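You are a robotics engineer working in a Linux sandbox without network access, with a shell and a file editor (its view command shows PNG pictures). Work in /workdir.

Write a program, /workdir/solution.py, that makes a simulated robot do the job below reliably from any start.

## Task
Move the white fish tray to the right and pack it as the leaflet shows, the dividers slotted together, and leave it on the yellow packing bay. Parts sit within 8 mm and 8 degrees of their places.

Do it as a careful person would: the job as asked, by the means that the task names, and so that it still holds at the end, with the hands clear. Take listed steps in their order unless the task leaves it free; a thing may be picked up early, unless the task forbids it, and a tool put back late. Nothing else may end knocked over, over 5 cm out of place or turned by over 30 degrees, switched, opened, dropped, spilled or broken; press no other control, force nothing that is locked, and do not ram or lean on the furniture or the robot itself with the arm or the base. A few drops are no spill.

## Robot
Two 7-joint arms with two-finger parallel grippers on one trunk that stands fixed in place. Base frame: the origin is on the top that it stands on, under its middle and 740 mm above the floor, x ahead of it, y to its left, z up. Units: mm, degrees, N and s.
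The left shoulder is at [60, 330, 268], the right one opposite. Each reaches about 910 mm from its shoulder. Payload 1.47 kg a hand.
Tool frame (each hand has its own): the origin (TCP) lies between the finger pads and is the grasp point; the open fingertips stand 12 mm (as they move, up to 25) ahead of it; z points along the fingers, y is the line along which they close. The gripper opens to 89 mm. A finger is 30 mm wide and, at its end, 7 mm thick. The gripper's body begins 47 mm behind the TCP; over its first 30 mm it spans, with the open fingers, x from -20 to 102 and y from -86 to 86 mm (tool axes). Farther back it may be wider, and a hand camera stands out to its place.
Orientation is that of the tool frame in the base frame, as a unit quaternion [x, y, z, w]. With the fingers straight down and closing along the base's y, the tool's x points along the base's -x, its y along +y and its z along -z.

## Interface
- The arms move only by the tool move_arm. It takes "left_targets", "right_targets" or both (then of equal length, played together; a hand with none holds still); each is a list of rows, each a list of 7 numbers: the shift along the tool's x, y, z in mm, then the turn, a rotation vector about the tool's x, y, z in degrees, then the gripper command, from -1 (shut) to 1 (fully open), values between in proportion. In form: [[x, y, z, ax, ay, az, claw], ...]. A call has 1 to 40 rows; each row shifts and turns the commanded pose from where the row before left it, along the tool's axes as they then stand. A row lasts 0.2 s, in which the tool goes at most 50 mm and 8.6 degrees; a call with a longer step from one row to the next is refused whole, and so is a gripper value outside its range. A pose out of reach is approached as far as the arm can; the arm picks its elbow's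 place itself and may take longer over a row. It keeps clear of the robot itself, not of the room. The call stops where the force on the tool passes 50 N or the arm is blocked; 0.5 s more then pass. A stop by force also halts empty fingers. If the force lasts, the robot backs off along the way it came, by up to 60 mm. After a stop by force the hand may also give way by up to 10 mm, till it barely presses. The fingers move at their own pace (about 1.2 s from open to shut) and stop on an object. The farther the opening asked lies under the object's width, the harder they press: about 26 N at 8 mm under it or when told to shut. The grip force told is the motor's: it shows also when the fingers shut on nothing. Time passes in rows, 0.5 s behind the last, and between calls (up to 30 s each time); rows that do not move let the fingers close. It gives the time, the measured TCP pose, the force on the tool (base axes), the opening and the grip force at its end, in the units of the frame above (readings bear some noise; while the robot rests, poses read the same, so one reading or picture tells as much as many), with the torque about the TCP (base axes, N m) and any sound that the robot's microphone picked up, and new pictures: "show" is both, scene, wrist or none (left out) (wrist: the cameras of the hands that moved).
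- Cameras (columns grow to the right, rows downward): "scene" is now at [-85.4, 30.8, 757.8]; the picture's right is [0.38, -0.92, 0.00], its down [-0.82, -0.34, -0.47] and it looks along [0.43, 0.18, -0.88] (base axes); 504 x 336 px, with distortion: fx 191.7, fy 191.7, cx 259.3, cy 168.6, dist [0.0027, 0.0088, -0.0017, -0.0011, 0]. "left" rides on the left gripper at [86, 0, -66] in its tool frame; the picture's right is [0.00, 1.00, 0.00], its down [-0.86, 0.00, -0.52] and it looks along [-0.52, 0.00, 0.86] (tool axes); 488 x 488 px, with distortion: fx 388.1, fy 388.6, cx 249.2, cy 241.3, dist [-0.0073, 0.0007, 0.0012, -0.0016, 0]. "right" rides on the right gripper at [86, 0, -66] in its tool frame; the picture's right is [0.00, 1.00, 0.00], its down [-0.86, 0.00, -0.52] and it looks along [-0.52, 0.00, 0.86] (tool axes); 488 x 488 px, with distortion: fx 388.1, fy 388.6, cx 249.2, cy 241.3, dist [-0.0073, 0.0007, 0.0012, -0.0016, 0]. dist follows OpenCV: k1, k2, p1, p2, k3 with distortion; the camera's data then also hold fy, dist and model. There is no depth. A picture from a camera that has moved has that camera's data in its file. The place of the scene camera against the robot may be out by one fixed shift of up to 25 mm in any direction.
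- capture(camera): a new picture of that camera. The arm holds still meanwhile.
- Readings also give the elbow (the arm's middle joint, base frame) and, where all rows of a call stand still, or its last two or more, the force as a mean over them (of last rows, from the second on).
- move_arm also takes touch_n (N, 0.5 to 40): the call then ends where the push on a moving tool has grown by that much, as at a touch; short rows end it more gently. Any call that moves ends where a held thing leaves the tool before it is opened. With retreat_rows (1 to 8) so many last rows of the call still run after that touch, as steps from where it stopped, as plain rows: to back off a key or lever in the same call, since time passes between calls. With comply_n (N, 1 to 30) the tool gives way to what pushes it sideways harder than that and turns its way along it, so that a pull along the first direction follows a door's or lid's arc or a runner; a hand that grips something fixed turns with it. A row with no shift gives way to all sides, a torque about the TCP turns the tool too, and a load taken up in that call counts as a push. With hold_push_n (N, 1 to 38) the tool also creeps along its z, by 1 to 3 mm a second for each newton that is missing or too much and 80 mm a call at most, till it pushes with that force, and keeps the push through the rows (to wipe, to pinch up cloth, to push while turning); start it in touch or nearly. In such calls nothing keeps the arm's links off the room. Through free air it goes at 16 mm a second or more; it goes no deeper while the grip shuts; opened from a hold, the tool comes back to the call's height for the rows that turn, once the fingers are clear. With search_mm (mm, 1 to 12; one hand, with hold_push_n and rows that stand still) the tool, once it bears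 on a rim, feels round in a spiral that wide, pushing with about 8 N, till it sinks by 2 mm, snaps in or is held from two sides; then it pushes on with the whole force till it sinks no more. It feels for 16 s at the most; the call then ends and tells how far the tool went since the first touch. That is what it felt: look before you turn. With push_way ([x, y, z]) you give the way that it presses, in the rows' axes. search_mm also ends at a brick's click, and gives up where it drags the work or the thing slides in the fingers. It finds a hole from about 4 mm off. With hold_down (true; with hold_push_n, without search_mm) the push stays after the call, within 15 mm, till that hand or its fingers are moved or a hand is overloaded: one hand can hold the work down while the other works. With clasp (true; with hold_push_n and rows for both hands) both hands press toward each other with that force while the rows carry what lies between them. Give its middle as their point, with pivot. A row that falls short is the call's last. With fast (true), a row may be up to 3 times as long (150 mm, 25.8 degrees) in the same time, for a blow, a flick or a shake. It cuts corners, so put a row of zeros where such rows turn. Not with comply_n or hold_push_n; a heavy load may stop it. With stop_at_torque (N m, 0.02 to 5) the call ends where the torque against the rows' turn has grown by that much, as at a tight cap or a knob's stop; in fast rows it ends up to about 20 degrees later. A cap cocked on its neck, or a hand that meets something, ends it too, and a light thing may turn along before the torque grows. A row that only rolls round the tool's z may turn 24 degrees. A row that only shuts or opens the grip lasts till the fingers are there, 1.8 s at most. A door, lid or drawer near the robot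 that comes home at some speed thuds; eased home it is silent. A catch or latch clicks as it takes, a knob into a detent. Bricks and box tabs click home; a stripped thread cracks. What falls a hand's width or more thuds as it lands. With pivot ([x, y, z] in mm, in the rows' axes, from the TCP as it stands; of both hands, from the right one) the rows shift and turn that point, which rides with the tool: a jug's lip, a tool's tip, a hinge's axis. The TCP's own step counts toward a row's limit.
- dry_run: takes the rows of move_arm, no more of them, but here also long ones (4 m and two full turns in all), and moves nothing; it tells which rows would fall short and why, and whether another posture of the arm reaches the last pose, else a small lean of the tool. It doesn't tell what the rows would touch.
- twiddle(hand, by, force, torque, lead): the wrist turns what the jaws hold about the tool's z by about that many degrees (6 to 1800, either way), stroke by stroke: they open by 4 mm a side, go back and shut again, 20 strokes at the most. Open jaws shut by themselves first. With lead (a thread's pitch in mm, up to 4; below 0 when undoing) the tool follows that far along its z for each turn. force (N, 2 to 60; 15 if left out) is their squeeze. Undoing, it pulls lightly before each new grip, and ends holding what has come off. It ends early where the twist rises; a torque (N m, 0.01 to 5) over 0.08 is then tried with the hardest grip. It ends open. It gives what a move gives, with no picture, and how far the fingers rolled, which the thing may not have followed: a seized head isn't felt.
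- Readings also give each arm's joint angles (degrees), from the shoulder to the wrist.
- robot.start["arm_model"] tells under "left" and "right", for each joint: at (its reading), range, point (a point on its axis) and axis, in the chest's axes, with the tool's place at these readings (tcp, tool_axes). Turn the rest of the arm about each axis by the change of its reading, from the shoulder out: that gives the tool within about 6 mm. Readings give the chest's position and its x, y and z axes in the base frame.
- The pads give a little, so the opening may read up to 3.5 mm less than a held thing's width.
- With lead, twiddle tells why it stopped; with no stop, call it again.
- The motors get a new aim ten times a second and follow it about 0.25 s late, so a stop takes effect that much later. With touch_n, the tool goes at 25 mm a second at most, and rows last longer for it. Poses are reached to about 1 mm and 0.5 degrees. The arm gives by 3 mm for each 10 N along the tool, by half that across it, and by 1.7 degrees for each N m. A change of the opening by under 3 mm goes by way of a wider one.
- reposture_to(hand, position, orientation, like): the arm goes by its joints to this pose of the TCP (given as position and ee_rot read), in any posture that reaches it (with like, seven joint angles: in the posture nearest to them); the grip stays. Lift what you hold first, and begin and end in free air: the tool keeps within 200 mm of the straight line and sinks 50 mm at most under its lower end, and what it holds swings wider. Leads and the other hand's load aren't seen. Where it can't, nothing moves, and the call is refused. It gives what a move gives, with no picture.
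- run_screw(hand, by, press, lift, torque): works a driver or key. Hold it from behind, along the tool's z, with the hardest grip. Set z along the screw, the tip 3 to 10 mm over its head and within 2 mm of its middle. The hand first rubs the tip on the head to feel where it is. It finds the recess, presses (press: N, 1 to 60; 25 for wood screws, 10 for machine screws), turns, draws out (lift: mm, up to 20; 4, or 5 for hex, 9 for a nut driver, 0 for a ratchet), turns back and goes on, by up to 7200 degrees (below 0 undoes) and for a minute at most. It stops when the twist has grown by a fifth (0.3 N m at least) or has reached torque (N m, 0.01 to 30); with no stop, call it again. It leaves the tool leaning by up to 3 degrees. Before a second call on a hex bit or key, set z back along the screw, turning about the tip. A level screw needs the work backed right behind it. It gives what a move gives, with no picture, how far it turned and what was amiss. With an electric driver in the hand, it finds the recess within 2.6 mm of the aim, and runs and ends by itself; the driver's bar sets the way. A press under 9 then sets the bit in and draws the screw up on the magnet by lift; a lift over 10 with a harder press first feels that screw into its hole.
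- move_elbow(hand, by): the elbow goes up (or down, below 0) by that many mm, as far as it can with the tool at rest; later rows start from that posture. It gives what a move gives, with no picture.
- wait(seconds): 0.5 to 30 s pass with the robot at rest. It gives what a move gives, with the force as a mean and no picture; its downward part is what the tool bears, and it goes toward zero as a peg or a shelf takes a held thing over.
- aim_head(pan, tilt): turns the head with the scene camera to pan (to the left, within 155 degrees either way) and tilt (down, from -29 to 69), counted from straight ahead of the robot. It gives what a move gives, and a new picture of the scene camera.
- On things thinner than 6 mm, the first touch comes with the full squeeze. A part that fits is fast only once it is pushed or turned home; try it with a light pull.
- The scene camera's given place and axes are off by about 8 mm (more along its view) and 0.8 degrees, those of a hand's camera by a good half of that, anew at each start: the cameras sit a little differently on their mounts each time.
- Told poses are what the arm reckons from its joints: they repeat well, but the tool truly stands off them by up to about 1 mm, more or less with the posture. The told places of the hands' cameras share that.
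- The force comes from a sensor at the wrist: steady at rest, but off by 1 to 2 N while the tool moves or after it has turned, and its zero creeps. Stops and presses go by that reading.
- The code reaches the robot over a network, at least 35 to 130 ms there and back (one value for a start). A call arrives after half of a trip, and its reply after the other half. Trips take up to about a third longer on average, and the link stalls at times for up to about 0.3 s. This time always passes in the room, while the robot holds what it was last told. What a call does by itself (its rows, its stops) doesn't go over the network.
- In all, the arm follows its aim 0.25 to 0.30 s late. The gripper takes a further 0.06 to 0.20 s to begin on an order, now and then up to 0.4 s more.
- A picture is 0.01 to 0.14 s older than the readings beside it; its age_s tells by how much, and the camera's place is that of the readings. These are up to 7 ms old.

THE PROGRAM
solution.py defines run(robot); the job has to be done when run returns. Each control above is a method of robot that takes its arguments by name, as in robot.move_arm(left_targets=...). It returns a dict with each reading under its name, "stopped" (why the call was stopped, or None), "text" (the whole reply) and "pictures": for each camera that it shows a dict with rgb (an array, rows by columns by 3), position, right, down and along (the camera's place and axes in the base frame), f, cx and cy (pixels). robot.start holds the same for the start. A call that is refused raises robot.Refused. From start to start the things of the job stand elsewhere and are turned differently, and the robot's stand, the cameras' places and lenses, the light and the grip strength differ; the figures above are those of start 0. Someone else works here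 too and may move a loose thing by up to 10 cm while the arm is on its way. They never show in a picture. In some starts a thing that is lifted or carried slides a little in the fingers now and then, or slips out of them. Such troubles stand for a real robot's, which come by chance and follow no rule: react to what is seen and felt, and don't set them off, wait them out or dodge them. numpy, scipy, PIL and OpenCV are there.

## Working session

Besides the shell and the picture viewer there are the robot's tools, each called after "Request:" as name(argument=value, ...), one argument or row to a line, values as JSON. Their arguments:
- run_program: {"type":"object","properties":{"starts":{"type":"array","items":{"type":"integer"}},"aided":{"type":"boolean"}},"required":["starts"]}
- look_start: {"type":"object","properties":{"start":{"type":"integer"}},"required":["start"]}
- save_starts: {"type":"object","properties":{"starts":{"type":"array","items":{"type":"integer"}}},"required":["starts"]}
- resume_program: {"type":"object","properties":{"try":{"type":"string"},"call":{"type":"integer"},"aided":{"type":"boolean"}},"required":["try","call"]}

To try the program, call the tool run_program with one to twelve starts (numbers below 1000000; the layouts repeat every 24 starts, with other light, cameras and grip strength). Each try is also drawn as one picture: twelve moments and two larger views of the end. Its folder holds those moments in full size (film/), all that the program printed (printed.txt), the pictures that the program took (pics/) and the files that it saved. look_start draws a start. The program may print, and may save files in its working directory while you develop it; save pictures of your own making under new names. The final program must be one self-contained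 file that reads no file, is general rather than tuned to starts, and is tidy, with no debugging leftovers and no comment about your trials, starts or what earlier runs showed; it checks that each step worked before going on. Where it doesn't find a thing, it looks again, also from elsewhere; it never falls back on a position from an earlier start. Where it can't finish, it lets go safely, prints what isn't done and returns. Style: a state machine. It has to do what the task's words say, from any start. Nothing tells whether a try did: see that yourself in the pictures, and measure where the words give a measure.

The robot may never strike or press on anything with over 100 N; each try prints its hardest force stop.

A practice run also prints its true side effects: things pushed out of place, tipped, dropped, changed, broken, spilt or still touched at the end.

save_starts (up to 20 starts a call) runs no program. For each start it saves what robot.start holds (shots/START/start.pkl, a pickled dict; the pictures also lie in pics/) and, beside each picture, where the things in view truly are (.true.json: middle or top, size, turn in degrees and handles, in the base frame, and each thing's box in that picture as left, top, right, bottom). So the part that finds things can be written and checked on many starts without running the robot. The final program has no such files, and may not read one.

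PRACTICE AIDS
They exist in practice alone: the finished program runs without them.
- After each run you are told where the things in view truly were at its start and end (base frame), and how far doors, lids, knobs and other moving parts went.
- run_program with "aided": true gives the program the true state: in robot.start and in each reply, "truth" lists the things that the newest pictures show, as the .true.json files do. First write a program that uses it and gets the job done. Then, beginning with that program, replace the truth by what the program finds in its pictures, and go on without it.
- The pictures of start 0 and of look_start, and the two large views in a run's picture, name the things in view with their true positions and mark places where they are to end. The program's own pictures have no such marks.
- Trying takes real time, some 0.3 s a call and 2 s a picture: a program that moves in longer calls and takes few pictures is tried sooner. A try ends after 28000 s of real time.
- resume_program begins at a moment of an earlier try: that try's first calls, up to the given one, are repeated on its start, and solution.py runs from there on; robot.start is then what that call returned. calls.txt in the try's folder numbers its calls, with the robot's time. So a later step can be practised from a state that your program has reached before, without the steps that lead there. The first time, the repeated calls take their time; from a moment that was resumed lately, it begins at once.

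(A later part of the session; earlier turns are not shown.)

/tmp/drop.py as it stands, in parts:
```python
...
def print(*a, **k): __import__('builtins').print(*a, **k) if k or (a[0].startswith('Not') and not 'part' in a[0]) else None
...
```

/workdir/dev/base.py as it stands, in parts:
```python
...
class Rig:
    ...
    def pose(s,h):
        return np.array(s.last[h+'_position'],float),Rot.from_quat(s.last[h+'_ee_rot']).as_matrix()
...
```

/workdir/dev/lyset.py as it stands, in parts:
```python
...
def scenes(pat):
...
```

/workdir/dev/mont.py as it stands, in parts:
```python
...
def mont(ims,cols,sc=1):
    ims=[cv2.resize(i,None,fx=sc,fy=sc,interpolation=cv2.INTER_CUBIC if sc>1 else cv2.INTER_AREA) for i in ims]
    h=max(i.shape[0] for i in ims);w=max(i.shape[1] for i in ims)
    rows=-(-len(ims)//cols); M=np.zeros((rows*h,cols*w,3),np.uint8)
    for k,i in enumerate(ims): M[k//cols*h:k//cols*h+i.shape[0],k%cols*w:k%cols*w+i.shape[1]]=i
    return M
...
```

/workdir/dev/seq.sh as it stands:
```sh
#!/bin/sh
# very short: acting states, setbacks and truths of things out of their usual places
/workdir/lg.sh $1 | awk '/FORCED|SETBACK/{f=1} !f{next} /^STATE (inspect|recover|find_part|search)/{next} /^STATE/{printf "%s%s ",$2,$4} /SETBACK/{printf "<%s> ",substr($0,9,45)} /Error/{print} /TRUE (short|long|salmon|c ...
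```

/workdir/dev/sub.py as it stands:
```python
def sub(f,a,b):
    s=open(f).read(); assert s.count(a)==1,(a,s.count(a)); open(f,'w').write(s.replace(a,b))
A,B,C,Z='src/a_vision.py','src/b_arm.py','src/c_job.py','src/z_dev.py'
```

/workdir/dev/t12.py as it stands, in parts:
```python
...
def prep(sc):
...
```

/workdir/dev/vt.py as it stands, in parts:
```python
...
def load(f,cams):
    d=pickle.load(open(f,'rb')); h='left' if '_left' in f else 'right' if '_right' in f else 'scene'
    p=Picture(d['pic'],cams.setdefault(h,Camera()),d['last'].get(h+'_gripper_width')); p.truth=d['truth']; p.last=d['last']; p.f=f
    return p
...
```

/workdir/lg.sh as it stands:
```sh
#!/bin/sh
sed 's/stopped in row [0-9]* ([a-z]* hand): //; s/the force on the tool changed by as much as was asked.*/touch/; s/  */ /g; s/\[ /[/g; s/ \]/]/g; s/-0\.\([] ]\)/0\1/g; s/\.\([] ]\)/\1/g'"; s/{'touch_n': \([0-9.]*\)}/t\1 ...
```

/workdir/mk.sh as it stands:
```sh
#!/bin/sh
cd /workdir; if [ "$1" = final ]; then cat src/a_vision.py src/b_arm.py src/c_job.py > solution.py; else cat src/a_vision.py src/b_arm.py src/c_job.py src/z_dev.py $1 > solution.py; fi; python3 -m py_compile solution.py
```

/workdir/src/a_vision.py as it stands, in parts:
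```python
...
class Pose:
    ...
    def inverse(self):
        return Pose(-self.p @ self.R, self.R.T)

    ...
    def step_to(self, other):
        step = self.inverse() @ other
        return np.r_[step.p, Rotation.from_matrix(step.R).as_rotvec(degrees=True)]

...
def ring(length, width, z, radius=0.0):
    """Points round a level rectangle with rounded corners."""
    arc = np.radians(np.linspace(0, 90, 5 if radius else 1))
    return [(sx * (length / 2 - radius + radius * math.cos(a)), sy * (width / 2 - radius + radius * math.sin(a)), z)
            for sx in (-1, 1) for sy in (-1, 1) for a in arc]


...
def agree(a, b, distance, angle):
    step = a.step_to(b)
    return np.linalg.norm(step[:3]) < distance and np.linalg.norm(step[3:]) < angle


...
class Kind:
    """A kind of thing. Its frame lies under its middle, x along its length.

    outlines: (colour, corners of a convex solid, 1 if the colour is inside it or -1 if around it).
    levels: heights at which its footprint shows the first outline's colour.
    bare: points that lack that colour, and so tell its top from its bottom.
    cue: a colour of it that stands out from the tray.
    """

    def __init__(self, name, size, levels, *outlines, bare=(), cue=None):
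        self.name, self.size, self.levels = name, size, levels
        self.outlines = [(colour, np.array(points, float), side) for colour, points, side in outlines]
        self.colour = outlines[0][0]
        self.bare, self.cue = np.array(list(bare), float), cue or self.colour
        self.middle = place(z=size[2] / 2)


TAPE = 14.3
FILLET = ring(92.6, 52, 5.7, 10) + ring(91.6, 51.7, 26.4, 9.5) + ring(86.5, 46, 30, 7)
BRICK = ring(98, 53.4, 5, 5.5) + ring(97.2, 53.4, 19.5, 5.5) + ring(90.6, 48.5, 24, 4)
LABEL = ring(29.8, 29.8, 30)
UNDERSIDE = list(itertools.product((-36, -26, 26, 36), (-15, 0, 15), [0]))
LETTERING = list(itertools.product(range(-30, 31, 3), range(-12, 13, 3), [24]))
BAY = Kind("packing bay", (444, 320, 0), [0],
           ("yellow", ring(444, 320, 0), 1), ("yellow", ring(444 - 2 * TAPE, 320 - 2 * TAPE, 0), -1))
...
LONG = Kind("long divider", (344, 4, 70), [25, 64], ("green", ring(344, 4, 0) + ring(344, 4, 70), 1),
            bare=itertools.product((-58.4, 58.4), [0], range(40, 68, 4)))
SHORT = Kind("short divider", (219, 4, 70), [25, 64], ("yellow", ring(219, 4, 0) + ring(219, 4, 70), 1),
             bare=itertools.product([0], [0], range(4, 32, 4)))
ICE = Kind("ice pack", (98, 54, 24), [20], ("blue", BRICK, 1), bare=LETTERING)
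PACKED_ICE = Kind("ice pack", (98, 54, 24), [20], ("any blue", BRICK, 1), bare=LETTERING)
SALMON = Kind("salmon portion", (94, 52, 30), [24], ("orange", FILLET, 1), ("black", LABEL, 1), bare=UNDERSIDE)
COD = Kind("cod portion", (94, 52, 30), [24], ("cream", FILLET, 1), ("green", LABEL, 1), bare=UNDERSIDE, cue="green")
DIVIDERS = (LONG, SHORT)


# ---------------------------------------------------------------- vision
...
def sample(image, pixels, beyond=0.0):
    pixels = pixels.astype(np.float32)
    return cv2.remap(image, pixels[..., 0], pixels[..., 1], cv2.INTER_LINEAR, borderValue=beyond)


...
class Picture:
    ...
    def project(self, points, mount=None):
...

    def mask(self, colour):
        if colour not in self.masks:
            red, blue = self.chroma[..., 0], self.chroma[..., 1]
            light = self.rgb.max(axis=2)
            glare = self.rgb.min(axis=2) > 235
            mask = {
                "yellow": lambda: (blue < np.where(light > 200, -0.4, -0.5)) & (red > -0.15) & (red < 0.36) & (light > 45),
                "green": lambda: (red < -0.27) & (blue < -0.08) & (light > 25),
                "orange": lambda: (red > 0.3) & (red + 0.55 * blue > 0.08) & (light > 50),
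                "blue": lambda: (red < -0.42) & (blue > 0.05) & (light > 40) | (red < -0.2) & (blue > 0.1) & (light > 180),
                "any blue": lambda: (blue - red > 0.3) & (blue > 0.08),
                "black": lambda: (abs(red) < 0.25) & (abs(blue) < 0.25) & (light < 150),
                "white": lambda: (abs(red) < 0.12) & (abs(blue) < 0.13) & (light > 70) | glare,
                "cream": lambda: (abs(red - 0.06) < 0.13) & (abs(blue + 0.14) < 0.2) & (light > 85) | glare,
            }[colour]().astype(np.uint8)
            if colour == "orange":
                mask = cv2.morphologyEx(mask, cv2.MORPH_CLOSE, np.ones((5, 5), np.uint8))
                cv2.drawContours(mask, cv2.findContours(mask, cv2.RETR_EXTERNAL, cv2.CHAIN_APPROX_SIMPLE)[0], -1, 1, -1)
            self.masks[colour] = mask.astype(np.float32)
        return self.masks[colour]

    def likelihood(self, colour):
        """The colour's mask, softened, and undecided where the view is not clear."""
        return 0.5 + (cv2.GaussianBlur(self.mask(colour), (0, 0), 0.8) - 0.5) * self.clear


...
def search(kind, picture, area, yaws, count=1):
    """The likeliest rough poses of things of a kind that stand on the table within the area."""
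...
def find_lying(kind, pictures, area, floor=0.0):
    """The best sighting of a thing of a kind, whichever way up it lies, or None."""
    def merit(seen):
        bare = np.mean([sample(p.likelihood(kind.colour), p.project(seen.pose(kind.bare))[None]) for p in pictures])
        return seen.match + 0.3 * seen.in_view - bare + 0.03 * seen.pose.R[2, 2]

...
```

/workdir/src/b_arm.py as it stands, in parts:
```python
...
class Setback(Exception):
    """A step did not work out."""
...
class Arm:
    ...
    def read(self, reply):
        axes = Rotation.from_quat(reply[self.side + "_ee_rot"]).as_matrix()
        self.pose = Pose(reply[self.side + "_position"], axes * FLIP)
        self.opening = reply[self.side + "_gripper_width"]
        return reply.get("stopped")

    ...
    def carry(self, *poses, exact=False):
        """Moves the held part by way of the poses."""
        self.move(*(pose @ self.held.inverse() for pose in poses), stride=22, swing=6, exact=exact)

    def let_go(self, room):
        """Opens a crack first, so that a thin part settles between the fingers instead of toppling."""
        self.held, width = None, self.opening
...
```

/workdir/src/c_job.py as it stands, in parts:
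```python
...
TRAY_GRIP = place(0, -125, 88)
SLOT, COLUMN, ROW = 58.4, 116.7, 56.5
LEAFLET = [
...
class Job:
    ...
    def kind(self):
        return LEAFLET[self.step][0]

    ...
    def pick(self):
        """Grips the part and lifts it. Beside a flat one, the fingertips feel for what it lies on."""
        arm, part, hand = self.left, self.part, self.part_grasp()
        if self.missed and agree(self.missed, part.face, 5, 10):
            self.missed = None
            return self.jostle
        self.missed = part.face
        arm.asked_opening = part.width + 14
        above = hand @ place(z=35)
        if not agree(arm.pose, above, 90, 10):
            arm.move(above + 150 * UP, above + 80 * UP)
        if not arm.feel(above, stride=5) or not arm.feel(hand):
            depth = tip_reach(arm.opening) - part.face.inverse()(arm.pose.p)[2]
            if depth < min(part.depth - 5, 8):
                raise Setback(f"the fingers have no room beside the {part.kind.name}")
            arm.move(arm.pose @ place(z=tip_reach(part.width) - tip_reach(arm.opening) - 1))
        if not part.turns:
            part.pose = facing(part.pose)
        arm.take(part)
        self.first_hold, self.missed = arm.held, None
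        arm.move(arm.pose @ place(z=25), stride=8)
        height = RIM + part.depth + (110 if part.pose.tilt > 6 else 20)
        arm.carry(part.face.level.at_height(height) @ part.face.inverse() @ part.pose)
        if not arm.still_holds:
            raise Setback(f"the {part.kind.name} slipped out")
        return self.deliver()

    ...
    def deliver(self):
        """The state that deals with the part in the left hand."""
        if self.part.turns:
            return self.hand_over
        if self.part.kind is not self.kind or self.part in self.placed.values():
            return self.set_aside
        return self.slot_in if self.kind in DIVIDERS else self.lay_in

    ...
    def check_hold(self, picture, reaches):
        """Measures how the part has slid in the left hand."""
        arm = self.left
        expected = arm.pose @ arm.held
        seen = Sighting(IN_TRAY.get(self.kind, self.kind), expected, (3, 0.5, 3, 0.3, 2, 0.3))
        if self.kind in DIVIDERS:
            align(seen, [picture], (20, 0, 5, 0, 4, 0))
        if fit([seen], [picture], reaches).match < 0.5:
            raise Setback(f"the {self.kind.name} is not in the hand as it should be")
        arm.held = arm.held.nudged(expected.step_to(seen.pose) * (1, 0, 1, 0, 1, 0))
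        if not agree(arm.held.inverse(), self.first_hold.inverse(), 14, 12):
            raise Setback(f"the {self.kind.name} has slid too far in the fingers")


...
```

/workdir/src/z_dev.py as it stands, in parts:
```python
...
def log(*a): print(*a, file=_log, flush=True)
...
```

```bash
cd /workdir && cat > dev/slid.py <<'E'
import glob,re,sys,numpy as np
out=[]
for f in sorted(glob.glob('/workdir/runs/0[12]*/log.txt')):
    L=open(f).read().split('\n'); st='';pick=None;hand=None
    for i,l in enumerate(L):
        if l.startswith('STATE'): st=l.split()[1]; step=l.split()[3]; first=True
        m=re.search(r'move l \d+ .*?(\d+\.\d) \[([^\]]*)\] F.* w ([\d.]+) ([\d.]+)',l)
        if m:
            hand=np.array(m[2].split(),float)
            if st=='pick' and first and float(m[4])>10: pick=hand; first=False; done=False
        if st=='slot_in' and pick is not None and not done and re.search(r'fit (long|short) divider',l):
            p=np.array(re.search(r'\[([^\]]*)\]',l)[1].split(),float); done=True
            d=hand[2]-p[2]-72.5
            out.append((round(d,1),f.split('/')[-2],step,round(p[4],1)))
print(len(out)); print([o for o in sorted(out) if abs(o[0])>3.5])
E
python3 dev/slid.py
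```

```text
288
[(np.float64(-5.0), '015_start6', '2', np.float64(0.1)), (np.float64(3.7), '015_start3', '1', np.float64(1.0)), (np.float64(3.7), '016_start12', '0', np.float64(0.7)), (np.float64(3.7), '018_start113', '2', np.float64(1.1)), (np.float64(3.7), '020_start9', '1', np.float64(1.3)), (np.float64(4.4), '016_start19', '2', np.float64(2.6)), (np.float64(4.5), '018_start113', '2', np.float64(1.1)), (np.float64(4.5), '018_start23', '2', np.float64(2.7)), (np.float64(4.6), '021_start10', '1', np.float64(1.0)), (np.float64(4.7), '018_start113', '2', np.float64(1.5)), (np.float64(4.8), '017_start101', '2', np.float64(3.2)), (np.float64(4.8), '017_start20', '2', np.float64(3.2)), (np.float64(4.8), '019_start7', '1', np.float64(0.4)), (np.float64(4.8), '022_start17', '2', np.float64(3.8)), (np.float64(4.9), '021_start10', '2', np.float64(1.1)), (np.float64(5.3), '021_start10', '0', np.float64(-0.3)), (np.float64(5.4), '017_start102', '0', np.float64(0.0)), (np.float64(5.4), '025_start123', '2', np.float64(3.7)), (np.float64(5.5), '020_start10', '2', np.float64(0.7)), (np.float64(5.9), '019_start2', '0', np.float64(0.7)), (np.float64(5.9), '025_start114', '0', np.float64(0.7)), (np.float64(6.1), '025_start115', '0', np.float64(-0.6)), (np.float64(6.2), '020_start9', '2', np.float64(3.5)), (np.float64(6.2), '025_start122', '1', np.float64(2.9)), (np.float64(6.3), '022_start8', '0', np.float64(0.2)), (np.float64(6.4), '021_start10', '0', np.float64(0.3)), (np.float64(6.4), '022_start17', '0', np.float64(0.6)), (np.float64(6.5), '025_start117', '1', np.float64(4.2)), (np.float64(6.6), '017_start104', '0', np.float64(0.2)), (np.float64(6.6), '017_start106', '0', np.float64(0.6)), (np.float64(6.8), '025_start123', '1', np.float64(4.7)), (np.float64(6.9), '017_start105', '0',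 np.float64(0.8)), (np.float64(6.9), '022_start0', '0', np.float64(0.5)), (np.float64(6.9), '025_start118', '0', np.float64(0.3)), (np.float64(6.9), '025_start120', '0', np.float64(0.4)), (np.float64(7.0), '021_start0', '0', np.float64(0.7)), (np.float64(7.2), '020_start9', '0', np.float64(0.7)), (np.float64(7.3), '018_start113', '0', np.float64(0.2)), (np.float64(7.3), '020_start10', '0', np.float64(0.5)), (np.float64(7.3), '025_start117', '0', np.float64(0.3)), (np.float64(7.4), '025_start122', '0', np.float64(0.4)), (np.float64(7.5), '019_start0', '0', np.float64(0.7)), (np.float64(7.5), '019_start9', '0', np.float64(0.6)), (np.float64(7.5), '025_start123', '0', np.float64(0.3)), (np.float64(7.6), '019_start4', '0', np.float64(0.1)), (np.float64(7.7), '019_start7', '0', np.float64(0.5)), (np.float64(7.9), '017_start100', '0', np.float64(0.3)), (np.float64(7.9), '019_start10', '0', np.float64(0.8)), (np.float64(7.9), '022_start6', '0', np.float64(-0.1)), (np.float64(7.9), '025_start124', '0', np.float64(0.4)), (np.float64(8.0), '018_start113', '0', np.float64(0.5)), (np.float64(8.3), '019_start7', '1', np.float64(3.4)), (np.float64(8.4), '019_start7', '0', np.float64(0.5)), (np.float64(8.7), '016_start7', '1', np.float64(3.5)), (np.float64(9.0), '019_start10', '0', np.float64(-0.3)), (np.float64(9.1), '017_start22', '0', np.float64(0.7)), (np.float64(9.5), '019_start9', '2', np.float64(4.6)), (np.float64(10.7), '015_start14', '0', np.float64(-0.0)), (np.float64(16.6), '025_start115', '0', np.float64(-0.6)), (np.float64(17.3), '025_start123', '0', np.float64(0.4)), (np.float64(20.1), '019_start12', '1', np.float64(-0.3))]
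```

```bash
cd /workdir && python3 - <<'E'
import sys; sys.path.insert(0,'dev')
from sub import *
sub(B,"""stride=22, swing=6, exact=exact)
""","""stride=22, swing=6, exact=exact)
        if not self.still_holds:
            raise Setback("the part has slipped out of the fingers")
""")
sub(C,"""        if not arm.still_holds:
            raise Setback(f"the {part.kind.name} slipped out")
        return self.deliver()""","""        return self.deliver()""")
sub(C,"""        if not agree(arm.held.inverse(), self.first_hold.inverse(), 14, 12):
""","""        slide = self.first_hold.inverse().step_to(arm.held.inverse())
        if abs(slide[0]) > 14 or abs(slide[4]) > 12:
""")
E
for f in runs/02[0-5]*/log.txt; do grep -m1 "fit packing bay" $f | sed 's/.*match/match/'; done | sort | awk '{print $2}' | uniq -c | tr '\n' ' '
python3 dev/mkdrop.py 5:3:400:4 8:5:300:6 11:7:270:8 1:3:290:4 2:5:330:6 4:7:320:8
```

```text
      1 0.06       1 0.07       1 0.62       1 0.63       1 0.64       2 0.65       4 0.68       3 0.70       1 0.72       3 0.75       1 0.77       1 0.79       2 0.80       2 0.81       1 0.82       1 0.84       3 0.86       2 0.88       1 0.89       2 0.91       1 0.93       5 0.94       1 0.95       1 0.97       2 0.98 
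```

Request:
run_program(
  starts=[5,8,11,1,2,4],
  aided=true,
)

```text
start 5: the program ran to its end; ended at 619 s after 322 calls; force stops 0; side effects: none; picture: runs/026_start5/film.png
truly, at the start (base frame, mm): yellow packing bay top [365.0, 275.0, 0.0], turned 90.0 degrees; white fish tray middle [336.0, -58.0, 55.0], turned -164.0 degrees; long divider middle [385.0, 471.0, 41.0], turned -180.0 degrees; short divider middle [385.0, 505.0, 41.0], turned -180.0 degrees; short divider middle [385.0, 539.0, 41.0], turned -180.0 degrees; salmon portion middle [515.0, 614.0, 15.0], turned -177.0 degrees; cod portion middle [372.0, 726.0, 15.0], turned 171.0 degrees; small ice pack middle [528.0, 722.0, 12.0], turned 155.0 degrees; salmon portion middle [233.0, 610.0, 15.0], turned -180.0 degrees; cod portion middle [361.0, 602.0, 15.0], turned 180.0 degrees; small ice pack middle [230.0, 731.0, 12.0], turned 170.0 degrees; leaflet middle [40.0, 638.0, 133.0], turned 94.0 degrees
truly, at the end (base frame, mm): yellow packing bay top [365.0, 275.0, 0.0], turned 90.0 degrees; white fish tray middle [366.0, 277.0, 55.0], turned 180.0 degrees; long divider middle [366.0, 276.0, 56.0], turned -180.0 degrees; short divider middle [425.0, 276.0, 56.0], turned -90.0 degrees; short divider middle [307.0, 276.0, 56.0], turned -90.0 degrees; salmon portion middle [515.0, 614.0, 15.0], turned -177.0 degrees; cod portion middle [372.0, 726.0, 15.0], turned 171.0 degrees; small ice pack middle [364.0, 331.0, 33.0], turned 180.0 degrees; salmon portion middle [233.0, 610.0, 15.0], turned -180.0 degrees; cod portion middle [361.0, 602.0, 15.0], turned 180.0 degrees; small ice pack middle [365.0, 220.0, 33.0], turned 179.0 degrees

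start 8: the program ran to its end; ended at 624 s after 336 calls; force stops 0; side effects: none; picture: runs/026_start8/film.png
truly, at the start (base frame, mm): yellow packing bay top [365.0, 225.0, 0.0], turned 90.0 degrees; white fish tray middle [262.0, -82.0, 55.0], turned -179.0 degrees; long divider middle [416.0, 398.0, 35.0], turned -173.0 degrees; short divider middle [385.0, 455.0, 41.0], turned -180.0 degrees; short divider middle [385.0, 489.0, 41.0], turned -180.0 degrees; salmon portion middle [509.0, 547.0, 15.0], turned 172.0 degrees; cod portion middle [392.0, 656.0, 15.0], turned -180.0 degrees; small ice pack middle [535.0, 642.0, 12.0], turned 169.0 degrees; salmon portion middle [249.0, 544.0, 15.0], turned -168.0 degrees; cod portion middle [391.0, 577.0, 15.0], turned 179.0 degrees; small ice pack middle [251.0, 631.0, 12.0], turned 179.0 degrees; leaflet middle [45.0, 617.0, 133.0], turned 85.0 degrees
truly, at the end (base frame, mm): white fish tray middle [366.0, 226.0, 55.0], turned 180.0 degrees; long divider middle [367.0, 227.0, 56.0], turned -180.0 degrees; short divider middle [426.0, 227.0, 56.0], turned -90.0 degrees; short divider middle [308.0, 227.0, 56.0], turned -90.0 degrees; salmon portion middle [248.0, 284.0, 36.0], turned 0.0 degrees; cod portion middle [392.0, 656.0, 15.0], turned -180.0 degrees; small ice pack middle [365.0, 285.0, 33.0], turned 179.0 degrees; salmon portion middle [483.0, 170.0, 36.0], turned -180.0 degrees; cod portion middle [391.0, 577.0, 15.0], turned 179.0 degrees; small ice pack middle [365.0, 172.0, 33.0], turned -178.0 degrees

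start 11: the program ran to its end; ended at 520 s after 279 calls; force stops 0; side effects: none; picture: runs/026_start11/film.png
truly, at the start (base frame, mm): yellow packing bay top [315.0, 275.0, 0.0], turned 90.0 degrees; white fish tray middle [332.0, -31.0, 55.0], turned -177.0 degrees; long divider middle [335.0, 471.0, 41.0], turned -180.0 degrees; short divider middle [335.0, 505.0, 41.0], turned -180.0 degrees; short divider middle [335.0, 539.0, 41.0], turned -180.0 degrees; salmon portion middle [483.0, 604.0, 15.0], turned -164.0 degrees; cod portion middle [329.0, 713.0, 15.0], turned -158.0 degrees; small ice pack middle [480.0, 727.0, 12.0], turned 179.0 degrees; salmon portion middle [185.0, 607.0, 15.0], turned -176.0 degrees; cod portion middle [355.0, 609.0, 15.0], turned -176.0 degrees; small ice pack middle [192.0, 711.0, 12.0], turned 170.0 degrees; leaflet middle [20.0, 661.0, 133.0], turned 90.0 degrees
truly, at the end (base frame, mm): white fish tray middle [343.0, 276.0, 55.0], turned 180.0 degrees; long divider middle [343.0, 276.0, 56.0], turned -180.0 degrees; short divider middle [401.0, 276.0, 56.0], turned -90.0 degrees; short divider middle [285.0, 276.0, 56.0], turned -90.0 degrees; salmon portion middle [459.0, 221.0, 36.0], turned 179.0 degrees; cod portion middle [225.0, 221.0, 36.0], turned -179.0 degrees; small ice pack middle [342.0, 333.0, 33.0], turned -180.0 degrees; salmon portion middle [224.0, 333.0, 36.0], turned -180.0 degrees; cod portion middle [459.0, 335.0, 36.0], turned 180.0 degrees; small ice pack middle [341.0, 220.0, 33.0], turned 180.0 degrees

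start 1: the program ran to its end; ended at 485 s after 246 calls; force stops 0; side effects: none; picture: runs/026_start1/film.png
truly, at the start (base frame, mm): yellow packing bay top [315.0, 275.0, 0.0], turned 90.0 degrees; white fish tray middle [288.0, -43.0, 55.0], turned -164.0 degrees; long divider middle [335.0, 471.0, 41.0], turned -180.0 degrees; short divider middle [335.0, 505.0, 41.0], turned -180.0 degrees; short divider middle [335.0, 539.0, 41.0], turned -180.0 degrees; salmon portion middle [451.0, 602.0, 15.0], turned 175.0 degrees; cod portion middle [337.0, 719.0, 15.0], turned 175.0 degrees; small ice pack middle [461.0, 693.0, 12.0], turned 174.0 degrees; salmon portion middle [189.0, 593.0, 15.0], turned -169.0 degrees; cod portion middle [317.0, 635.0, 15.0], turned 177.0 degrees; small ice pack middle [212.0, 726.0, 12.0], turned -175.0 degrees; leaflet middle [1.0, 631.0, 133.0], turned 88.0 degrees
truly, at the end (base frame, mm): yellow packing bay top [315.0, 275.0, 0.0], turned 90.0 degrees; white fish tray middle [343.0, 277.0, 55.0], turned 180.0 degrees; long divider middle [343.0, 279.0, 56.0], turned 180.0 degrees; short divider middle [401.0, 279.0, 56.0], turned -91.0 degrees; short divider middle [284.0, 279.0, 56.0], turned -90.0 degrees; salmon portion middle [452.0, 612.0, 15.0], turned 180.0 degrees; cod portion middle [337.0, 719.0, 15.0], turned 175.0 degrees; small ice pack middle [343.0, 335.0, 33.0], turned 179.0 degrees; salmon portion middle [189.0, 593.0, 15.0], turned -169.0 degrees; cod portion middle [317.0, 635.0, 15.0], turned 177.0 degrees; small ice pack middle [342.0, 222.0, 33.0], turned 180.0 degrees

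start 2: the program ran to its end; ended at 475 s after 254 calls; force stops 0; side effects: none; picture: runs/026_start2/film.png
truly, at the start (base frame, mm): yellow packing bay top [365.0, 225.0, 0.0], turned 90.0 degrees; white fish tray middle [290.0, -37.0, 55.0], turned 163.0 degrees; long divider middle [380.0, 395.0, 35.0], turned -179.0 degrees; short divider middle [385.0, 455.0, 41.0], turned -180.0 degrees; short divider middle [385.0, 489.0, 41.0], turned -180.0 degrees; salmon portion middle [533.0, 555.0, 15.0], turned -178.0 degrees; cod portion middle [374.0, 650.0, 15.0], turned 179.0 degrees; small ice pack middle [508.0, 693.0, 12.0], turned 162.0 degrees; salmon portion middle [254.0, 562.0, 15.0], turned -175.0 degrees; cod portion middle [381.0, 563.0, 15.0], turned 177.0 degrees; small ice pack middle [257.0, 685.0, 12.0], turned 178.0 degrees; leaflet middle [69.0, 607.0, 133.0], turned 86.0 degrees
truly, at the end (base frame, mm): yellow packing bay top [365.0, 225.0, 0.0], turned 90.0 degrees; white fish tray middle [366.0, 227.0, 55.0], turned 180.0 degrees; long divider middle [366.0, 224.0, 56.0], turned 179.0 degrees; short divider middle [425.0, 223.0, 56.0], turned -90.0 degrees; short divider middle [308.0, 225.0, 56.0], turned -90.0 degrees; salmon portion middle [490.0, 252.0, 36.0], turned 179.0 degrees; cod portion middle [374.0, 650.0, 15.0], turned 179.0 degrees; small ice pack middle [365.0, 283.0, 33.0], turned 180.0 degrees; salmon portion middle [482.0, 169.0, 36.0], turned 180.0 degrees; cod portion middle [381.0, 563.0, 15.0], turned 177.0 degrees; small ice pack middle [364.0, 169.0, 33.0], turned 180.0 degrees

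start 4: the program ran to its end; ended at 1281 s after 672 calls; force stops 0; side effects: none; picture: runs/026_start4/film.png
truly, at the start (base frame, mm): yellow packing bay top [315.0, 275.0, 0.0], turned 90.0 degrees; white fish tray middle [335.0, 68.0, 55.0], turned 178.0 degrees; long divider middle [341.0, 452.0, 35.0], turned -179.0 degrees; short divider middle [335.0, 505.0, 41.0], turned -180.0 degrees; short divider middle [335.0, 539.0, 41.0], turned -180.0 degrees; salmon portion middle [460.0, 605.0, 15.0], turned 177.0 degrees; cod portion middle [339.0, 735.0, 15.0], turned -167.0 degrees; small ice pack middle [481.0, 724.0, 12.0], turned 159.0 degrees; salmon portion middle [191.0, 609.0, 15.0], turned -179.0 degrees; cod portion middle [325.0, 625.0, 15.0], turned -177.0 degrees; small ice pack middle [195.0, 719.0, 12.0], turned -160.0 degrees; leaflet middle [2.0, 664.0, 133.0], turned 97.0 degrees
truly, at the end (base frame, mm): white fish tray middle [343.0, 277.0, 55.0], turned 180.0 degrees; long divider middle [342.0, 275.0, 56.0], turned 178.0 degrees; short divider middle [401.0, 273.0, 56.0], turned -91.0 degrees; short divider middle [283.0, 276.0, 56.0], turned -90.0 degrees; salmon portion middle [461.0, 221.0, 36.0], turned 179.0 degrees; cod portion middle [460.0, 333.0, 36.0], turned 180.0 degrees; small ice pack middle [344.0, 337.0, 33.0], turned -177.0 degrees; salmon portion middle [227.0, 337.0, 36.0], turned -180.0 degrees; cod portion middle [406.0, 430.0, 28.0], turned 180.0 degrees; small ice pack middle [343.0, 225.0, 33.0], turned -179.0 degrees
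```

```bash
cd /workdir && for s in 5 8 1 2; do echo "== $s"; dev/seq.sh 026_start$s 900; done; echo == 4; dev/seq.sh 026_start4 2200
```

```text
== 5
<the held thing left the tool (forced)> sm[351 443 27 3 139] pick3 lay_in3 sm[365 218 142 1 4] sm[366 219 54 1 3] sm[366 219 33 0 0] sm[351 443 27 3 139] move_tray4 sm[371 124 33 -1 0] sm[365 139 33 -1 0] sm[365 142 33 -1 0] sm[350 443 26 4 140] pick4 <the fingers have no room beside the ice pack> pick4 jostle4 sm[351 452 29 11 128] sm[365 140 33 -1 0] pick4 hand_over4 set_aside4 sm[366 -65 12 0 0] move_tray4 sm[374 201 33 -1 0] sm[369 212 33 -1 0] sm[365 220 33 -1 0] sm[366 -65 12 0 0] pick4 lay_in4 sm[365 331 142 0 7] sm[364 330 54 0 7] sm[365 220 33 -1 0] sm[364 331 33 0 0] finish5 

== 8
<the held thing left the tool (forced)> sa[553 398 27 -4 94] move_tray5 sm[373 204 33 -1 0] sm[372 91 33 2 0] sm[365 220 33 -1 0] sm[364 107 33 1 0] pick5 hand_over5 set_aside5 sa[365 -113 15 0 0] move_tray5 sm[375 271 33 -1 0] sm[374 158 33 1 0] sm[366 286 33 -1 0] sm[365 173 33 1 0] pick5 lay_in5 sa[483 170 146 0 5] sa[483 170 49 0 5] sa[483 170 36 0 0] sa[365 -113 15 0 0] pick6 lay_in6 sa[248 283 146 0 5] sa[249 284 52 0 5] sa[483 170 36 0 0] sa[248 284 36 0 0] finish7 

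== 1
<the held thing left the tool (forced)> sm[451 543 28 -2 19] pick3 lay_in3 sm[343 221 142 0 5] sm[342 223 54 0 5] sm[342 222 33 0 0] sm[451 543 28 -2 19] pick4 <the fingers have no room beside the ice pack> pick4 jostle4 sa[452 609 15 -2 0] sm[453 543 27 0 19] pick4 <the fingers have no room beside the ice pack> pick4 jostle4 sa[452 612 15 0 0] sm[455 543 27 0 18] sm[342 222 33 0 0] pick4 lay_in4 sm[342 333 142 -1 2] sm[343 335 33 -1 0] sm[342 222 33 0 0] finish5 

== 2
<the held thing left the tool (forced)> sa[503 351 125 -1 0] pick5 lay_in5 <the held thing left the tool; the commanded p> sa[490 252 36 -1 0] pick5 lay_in5 sa[481 171 146 0 5] sa[481 170 52 0 5] sa[482 169 36 0 0] sa[490 252 36 -1 0] nudge6 finish6 

== 4
<the held thing left the tool (forced)> sa[458 217 36 -1 0] sm[343 331 33 2 0] sa[227 331 36 -1 0] co[406 427 27 0 94] sm[342 217 33 0 0] move_tray7 sa[466 212 36 1 0] sm[348 322 33 3 0] sa[232 320 36 1 0] sm[349 208 33 2 0] sa[460 225 36 1 0] sm[343 337 33 3 0] sa[227 335 36 0 0] sm[344 222 33 2 0] sa[459 227 36 1 0] sm[342 339 33 3 0] sa[227 337 36 0 0] co[406 429 27 0 94] sm[343 224 33 1 0] co[406 430 28 0 92] co[339 735 15 13 0] nudge5 sa[461 220 36 -1 0] pick7 lay_in7 co[460 331 145 -1 4] co[459 332 49 0 4] co[459 332 36 0 0] co[406 430 28 0 92] <no cod portion is to be seen> <no cod portion is to be seen> <no cod portion is to be seen> <no cod portion is to be seen> <no cod portion is to be seen> <no cod portion is to be seen> nudge4 sm[344 337 33 3 0] <no cod portion is to be seen> <no cod portion is to be seen> <no cod portion is to be seen> <no cod portion is to be seen> <no cod portion is to be seen> <no cod portion is to be seen> <no cod portion is to be seen> <no cod portion is to be seen> <no cod portion is to be seen> finish8 
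```

```bash
cd /workdir && cat dev/mont.py; ls runs/026_start4/snap*search_table* | tail -9
```

```text
import sys,pickle,cv2,numpy as np
def load(f):
    if f.endswith('.pkl'): return pickle.load(open(f,'rb'))['pic']['rgb'][:,:,::-1].copy()
    return cv2.imread(f)
def mont(ims,cols,sc=1):
    ims=[cv2.resize(i,None,fx=sc,fy=sc,interpolation=cv2.INTER_CUBIC if sc>1 else cv2.INTER_AREA) for i in ims]
    h=max(i.shape[0] for i in ims);w=max(i.shape[1] for i in ims)
    rows=-(-len(ims)//cols); M=np.zeros((rows*h,cols*w,3),np.uint8)
    for k,i in enumerate(ims): M[k//cols*h:k//cols*h+i.shape[0],k%cols*w:k%cols*w+i.shape[1]]=i
    return M
if __name__=='__main__':
    out,cols,sc=sys.argv[1],int(sys.argv[2]),float(sys.argv[3])
    ims=[]
    for f in sys.argv[4:]:
        i=load(f); cv2.putText(i,f.replace('runs/','')[-40:],(2,i.shape[0]-4),0,0.4,(0,0,255),1); ims.append(i)
    cv2.imwrite(out,mont(ims,cols,sc))
runs/026_start4/snap243_left_search_table.pkl
runs/026_start4/snap244_left_search_table.pkl
runs/026_start4/snap245_left_search_table.pkl
runs/026_start4/snap246_left_search_table.pkl
runs/026_start4/snap247_left_search_table.pkl
runs/026_start4/snap248_left_search_table.pkl
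runs/026_start4/snap249_left_search_table.pkl
runs/026_start4/snap250_left_search_table.pkl
runs/026_start4/snap251_left_search_table.pkl
```

```bash
cd /workdir && python3 dev/mont.py /tmp/m.png 3 0.8 runs/026_start4/snap24[3-8]_left_search_table.pkl
```

```text
(no output)
```

View /tmp/m.png

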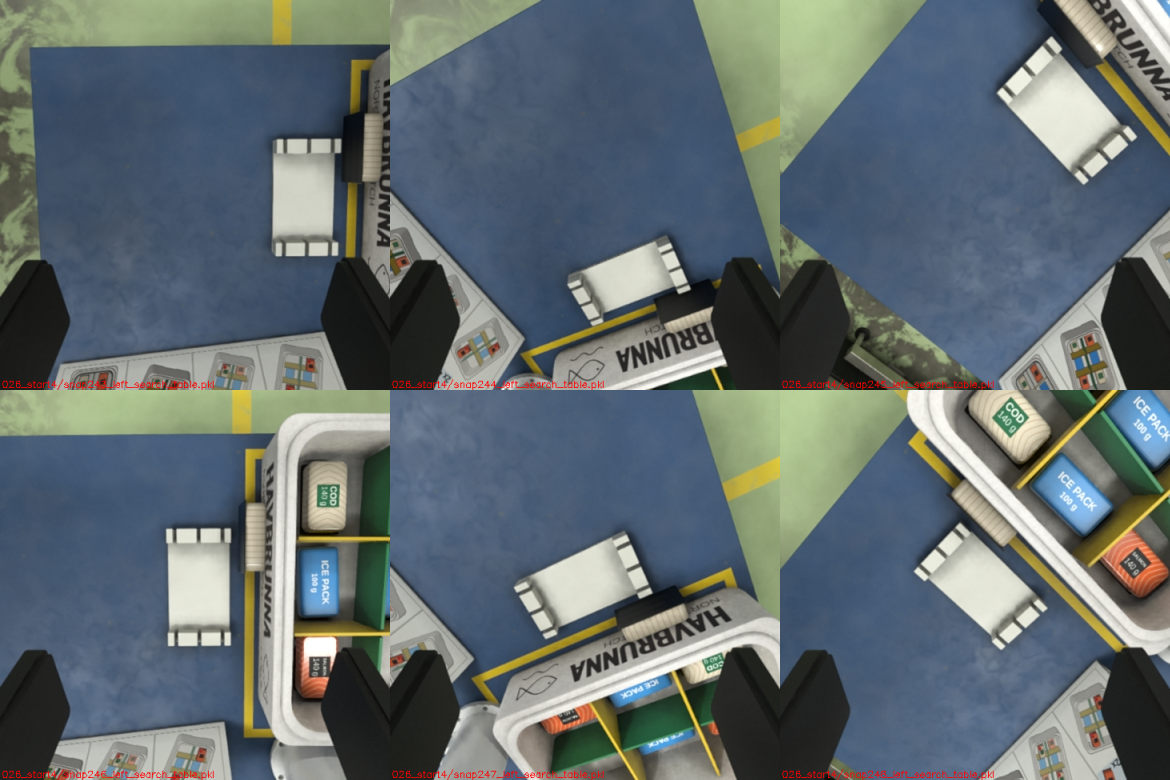

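```bash
cd /workdir && cat dev/lyset.py dev/t12.py; ls runs/024_start8/*.pkl runs/023_start5/*.pkl | sed 's/.*snap[0-9]*_//' | uniq -c | head; python3 - <<'E'
import pickle,numpy as np
p=pickle.load(open('runs/026_start4/snap243_left_search_table.pkl','rb'))['pic']['rgb']
print(p[170:215:10,425:480:4].transpose(2,0,1))
E
```

```text
"""collects the distinct lying scenes of some runs"""
import sys; sys.path[:0]=['/workdir/dev']
from vt import *
MOUTH=ring(342,218,110,20)
def scenes(pat):
    out=[]
    for r in sorted(glob.glob(pat)):
        seen=[]
        for st in ('search_tray','search_table'):
            fs=sorted(glob.glob(r+f'/snap*_{st}.pkl'))
            for i in range(0,len(fs)-2,3):
                d=pickle.load(open(fs[i],'rb')); pic=d['pic']; tg=pic['position']-np.array(pic['along'])*pic['position'][2]/pic['along'][2]
                ts=[t for t in d['truth'] if t.get('tilt',0)>8 and 'leaflet' not in t['name'] and np.linalg.norm(np.array(t['centre'][:2])-tg[:2])<150]
                if not ts: continue
                v=np.r_[ts[0]['centre'],ts[0]['tilt']]
                if any(abs(v-k).max()<9 for k in seen): continue
                seen.append(v); out.append((r,st,fs[i:i+3],ts[0],tg))
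    return out
if __name__=='__main__':
    S=scenes(sys.argv[1]); pickle.dump(S,open('/tmp/scenes.pkl','wb')); print(len(S))
import sys; sys.path[:0]=['/workdir/dev']
from vt import *
from multiprocessing import Pool
MOUTH=ring(342,218,110,20)
def prep(sc):
    r,st,fs,t,tg=sc; cams=runcams(r); P=[load(f,cams) for f in fs]; bay=runbay(r)
    kind=[k for n,k in KINDS.items() if n in t['name']][0]
    T=(truths(sum((p.truth for p in P),[]),'tray') or [bay])[0]
    for p in P:
        if kind is SHORT: p.hide_tape(bay)
        if st=='search_tray':
            p.hide_all_but(T(TRAY.outlines[0][1]))
            for k in DIVIDERS:
                for q in truths(P[0].truth,k.name):
                    if q.p[2]>15: p.hide_thing(Sighting(k,q))
        else: p.hide(T(MOUTH))
    return kind,P,(tg[0]-240,620,tg[1]-240,tg[1]+240),21*(st=='search_tray')
def one(sc):
    t=sc[3]; a=prep(sc); t0=time.process_time(); s=find_lying(*a); o=f"{sc[0][9:]} {sc[2][0].split('snap')[1][:3]} {t['centre']} {t['tilt']}: "
    if not s: return o+'NONE'
    e=(s.pose@s.kind.middle).p-t['centre']; d=s.pose.tilt-t['tilt']
    return o+f"{e.round(1)} dt {d:.0f} m {s.match:.2f} c {s.cover:.2f} v {s.in_view:.2f} {time.process_time()-t0:.1f}s"+(' BAD' if abs(e).max()>5 or abs(d)>5 else '')
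if __name__=='__main__':
    for i,l in enumerate(Pool(2).map(one,pickle.load(open('/tmp/scenes.pkl','rb')))):
        if len(sys.argv)>1 or 'BAD' in l or 'NONE' in l: print(i,l)
    517 left_find_bay.pkl
      2 left_inspect.pkl
      5 left_move_tray.pkl
      1 left_inspect.pkl
      1 right_inspect.pkl
      9 left_search_table.pkl
      1 left_inspect.pkl
      1 right_inspect.pkl
      3 left_search_tray.pkl
      1 left_inspect.pkl
[[[ 21   6  11  12  14  16  16  20 158 170 159 145 131 102]
  [163   8  14  16  21  20  23  35 155 160 145 136 120  74]
  [142  13  22  22  26  26  30  48 170 170 155 143 131  84]
  [ 22  16  27  28  32  32  35  73 170 172 156 144 131  54]
  [ 28  21  31  31  35  36  39  85 162 161 148 135 121  36]]

 [[ 29  10  14  14  16  19  18  20 151 163 152 139 125  97]
  [165  11  16  18  22  22  25  34 146 150 138 127 112  70]
  [144  16  23  23  27  27  30  46 162 162 147 137 124  80]
  [ 31  18  29  30  32  32  36  70 161 164 149 138 125  50]
  [ 37  23  32  33  37  36  39  81 153 152 139 127 114  33]]

 [[ 37  14  17  17  19  21  21  18 132 143 133 120 107  85]
  [157  14  16  19  22  22  24  29 125 129 117 108  95  60]
  [142  18  22  23  27  26  28  40 141 142 128 117 107  71]
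  [ 41  19  27  28  31  31  34  61 142 144 129 118 107  43]
  [ 48  23  32  31  35  35  38  70 131 131 119 108  96  28]]]
```

```bash
cd /workdir && cp -r src src_v2 && python3 - <<'E'
import sys; sys.path.insert(0,'dev')
from sub import *
sub(A,"""    bare: points that lack that colour, and so tell its top from its bottom.
""","""    bare: a colour and points that lack it, which tell its top from its bottom.
""")
sub(A,"bare=(), cue=None):","bare=None, cue=None):")
sub(A,"self.bare, self.cue = np.array(list(bare), float), cue or self.colour","self.bare, self.cue = bare, cue or self.colour")
sub(A,"""UNDERSIDE = list(itertools.product((-36, -26, 26, 36), (-15, 0, 15), [0]))
LETTERING = list(itertools.product(range(-30, 31, 3), range(-12, 13, 3), [24]))
""","""BOARD = ring(94, 52, 0, 3) + ring(94, 52, 5, 3)
UNDERSIDE = list(itertools.product((-36, -26, 26, 36), (-15, 0, 15), [0]))
LETTERING = list(itertools.product(range(-30, 31, 3), range(-12, 13, 3), [24]))
UPPER_SLOTS = list(itertools.product((-SLOT, SLOT), [0], range(40, 68, 4)))
LOWER_SLOT = list(itertools.product([0], [0], range(4, 32, 4)))
""")
sub(A,"TAPE = 14.3\n","TAPE = 14.3\nSLOT = 58.4\n")
sub(C,"SLOT, COLUMN, ROW = 58.4, 116.7, 56.5","COLUMN, ROW = 116.7, 56.5")
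sub(A,"bare=itertools.product((-58.4, 58.4), [0], range(40, 68, 4)))",'bare=("green", UPPER_SLOTS))')
sub(A,"bare=itertools.product([0], [0], range(4, 32, 4)))",'bare=("yellow", LOWER_SLOT))')
sub(A,'("blue", BRICK, 1), bare=LETTERING)','("blue", BRICK, 1), bare=("blue", LETTERING))')
sub(A,'("any blue", BRICK, 1), bare=LETTERING)','("any blue", BRICK, 1), bare=("any blue", LETTERING))')
sub(A,'("black", LABEL, 1), bare=UNDERSIDE)','("black", LABEL, 1),\n              bare=("orange", UNDERSIDE))')
sub(A,'("green", LABEL, 1), bare=UNDERSIDE, cue="green")','''("green", LABEL, 1),
           bare=("cream", UNDERSIDE), cue="green")
UPTURNED = {kind: Kind(kind.name, kind.size, kind.levels, (kind.colour + " or dark", FILLET + BOARD, 1),
                       bare=kind.bare, cue="dark") for kind in (SALMON, COD)}''')
sub(A,"""    def mask(self, colour):
""","""    def mask(self, colour):
        if " or " in colour:
            return np.maximum(*map(self.mask, colour.split(" or ")))
""")
sub(A,"""                "white": lambda""","""                "dark": lambda: (blue - red < 0.25) & (light < 70) | (light < 30),
                "white": lambda""")
sub(A,"""        bare = np.mean([sample(p.likelihood(kind.colour), p.project(seen.pose(kind.bare))[None]) for p in pictures])
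""","""        colour, points = kind.bare
        bare = np.mean([sample(p.likelihood(colour), p.project(seen.pose(points))[None]) for p in pictures])
""")
E
cat dev/vt.py | head -40; python3 dev/lyset.py 'runs/02[246]_*'
cat > dev/t13.py <<'E'
import sys; sys.path[:0]=['/workdir/dev']
from t12 import *
def two(sc):
    t=sc[3]; a=list(prep(sc)); o=f"{sc[0][5:]} {sc[2][0].split('snap')[1][:3]} {t['name'][:5]} {t['centre']} {t['tilt']}: "
    if a[0] not in UPTURNED: return
    for k in (a[0],UPTURNED[a[0]]):
        s=find_lying(k,*a[1:])
        o+=' | NONE' if not s else f" | {((s.pose@s.kind.middle).p-t['centre']).round(1)} dt {s.pose.tilt-t['tilt']:.0f} m {s.match:.2f} v {s.in_view:.2f}"
    return o
if __name__=='__main__':
    for l in Pool(2).map(two,pickle.load(open('/tmp/scenes.pkl','rb'))):
        if l: print(l)
E
python3 dev/t13.py
```

```text
import sys,glob,pickle,json,time
sys.path[:0]=['/workdir/src','/workdir/dev']
from a_vision import *
from mont import mont
np.set_printoptions(precision=2,suppress=True,linewidth=200)
KINDS={'bay':BAY,'tray':TRAY,'long':LONG,'short':SHORT,'ice':ICE,'salmon':SALMON,'cod':COD}
def fold(a): return (a+90)%180-90
def load(f,cams):
    d=pickle.load(open(f,'rb')); h='left' if '_left' in f else 'right' if '_right' in f else 'scene'
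    p=Picture(d['pic'],cams.setdefault(h,Camera()),d['last'].get(h+'_gripper_width')); p.truth=d['truth']; p.last=d['last']; p.f=f
    return p
def truths(truth,name):
    out=[]
    for t in truth:
        if name in t['name']:
            if 'top' in t: out.append(place(*t['top'],fold(t['yaw']+90)))
            elif t['tilt']<3: out.append(place(*t['centre'][:2],t['centre'][2]-t['size'][2]/2,fold(t['yaw'])))
    return out
def err(pose,ts):
    if not ts: return np.full(4,999.)
    t=min(ts,key=lambda t:np.linalg.norm(t.p-pose.p)); return np.r_[pose.p-t.p,fold(pose.yaw-t.yaw)]
def draw(p,ss,sc=2):
    im=cv2.resize(np.asarray(p.data['rgb'])[:,:,::-1],None,fx=sc,fy=sc,interpolation=cv2.INTER_CUBIC)
    T=lambda u:((u+.5)*sc-.5)
    for s in ss:
        for c,v,_ in s.kind.outlines:
            cv2.polylines(im,[cv2.convexHull((T(p.project(s.pose(v)))*16).astype(np.int32))],True,(255,0,255),1,cv2.LINE_AA,4)
            e=Edges(p,(c,v,_),s.pose,4)
            for u,m in zip(e.pixels,e.misses(s.pose)): cv2.circle(im,tuple((T(u)*16).astype(int)),24,(0,255,0) if abs(m)<.7 else (0,0,255),-1,cv2.LINE_AA,4)
    return im
def calibrated(pat='runs/00[67]_*'):
    C={}
    for r in sorted(glob.glob(pat)):
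        cams=C[r]={}
        P=[load(f,cams) for f in sorted(glob.glob(r+'/snap*_bay.pkl')+glob.glob(r+'/snap*_tray.pkl'))]
        b=Sighting(BAY,search(BAY,P[0],(200,500,100,450),range(-6,7,3))[0]); fit([b],P,cameras=[cams['left']])
        print(r,cams['left'].mount,err(b.pose,truths(P[0].truth,'bay')),round(b.match,2))
    return C
import re
def runcams(r,upto=None):
11
026_start4 087 cod p [406.0, 430.0, 28.0] 92:  | NONE | NONE
```

```bash
cd /workdir && sed -i 's/<150\]/<260]/; s/v=np.r_\[ts\[0\]\[.centre.\],ts\[0\]\[.tilt.\]\]/v=np.r_[ts[0]["centre"],ts[0]["tilt"],tg[1]]/' dev/lyset.py && python3 dev/lyset.py 'runs/02[246]_*' && python3 dev/t13.py; cat > /tmp/v.py <<'E'
import sys; sys.path[:0]=['/workdir/dev']
from t12 import *
ims=[]
for sc in pickle.load(open('/tmp/scenes.pkl','rb')):
    k,P,area,fl=prep(sc)
    if k not in UPTURNED or fl: continue
    if sc[2][0].split('snap')[1][:3] not in sys.argv[1:]: continue
    for p in P:
        im=np.asarray(p.data['rgb'])[:,:,::-1].copy(); im[(p.mask('dark')*p.clear)>0]=(255,0,255); im[(p.mask(k.colour)*p.clear)>0]=(0,255,255); ims.append(im)
cv2.imwrite('/tmp/m.png',mont(ims,3,0.7))
E
```

```text
25
022_start11 060 cod p [414.0, 436.0, 27.0] 94:  | [-84.2 276.5 -11.5] dt -93 m 0.93 v 1.00 | [-82.9 276.7 -10. ] dt -88 m 0.85 v 1.00
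022_start8 058 salmo [500.0, 417.0, 15.0] 180:  | NONE | NONE
022_start8 073 salmo [500.0, 417.0, 15.0] 180:  | [-252.   128.    -1.1] dt -178 m 0.86 v 1.00 | [-248.6  130.     3. ] dt -172 m 0.66 v 1.00
024_start8 148 salmo [500.0, 418.0, 15.0] 180:  | [ -43.6 -241.8   32.4] dt -162 m 0.50 v 0.78 | NONE
024_start8 137 salmo [500.0, 418.0, 15.0] 180:  | NONE | NONE
024_start8 140 salmo [500.0, 418.0, 15.0] 180:  | NONE | NONE
026_start4 071 cod p [406.0, 430.0, 28.0] 92:  | NONE | NONE
026_start4 076 cod p [406.0, 430.0, 28.0] 92:  | [-68.2 304.4 -13.5] dt -91 m 0.93 v 1.00 | [-67.6 304.2 -12.3] dt -88 m 0.80 v 1.00
026_start4 087 cod p [406.0, 430.0, 28.0] 92:  | NONE | NONE
```

```bash
cd /workdir && python3 /tmp/v.py 058 071 087
```

```text
(no output)
```

View /tmp/m.png

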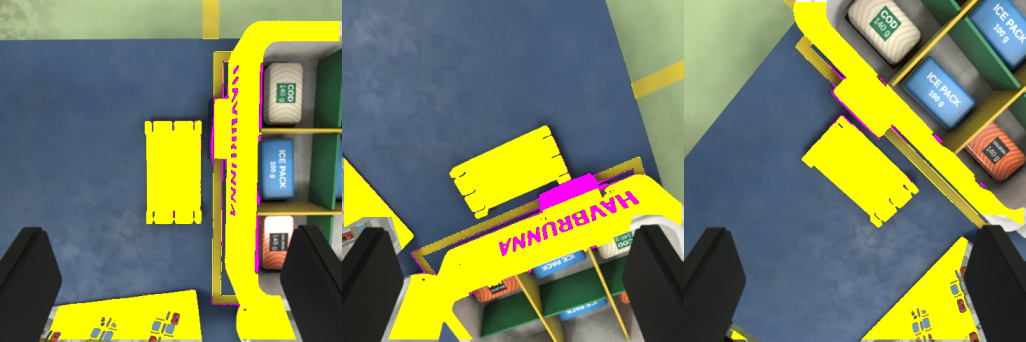

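```bash
cd /workdir && sed -i "s/r,st,fs,t,tg=sc; cams/r,st,fs,t,tg=sc; r=r.replace('024_','022_'); cams/" dev/t12.py && python3 dev/t13.py | grep 024 && python3 /tmp/v.py 137 140
```

```text
024_start8 148 salmo [500.0, 418.0, 15.0] 180:  | [ -37.8 -249.3   21. ] dt -179 m 0.88 v 0.87 | NONE
024_start8 137 salmo [500.0, 418.0, 15.0] 180:  | NONE | NONE
024_start8 140 salmo [500.0, 418.0, 15.0] 180:  | NONE | NONE
```

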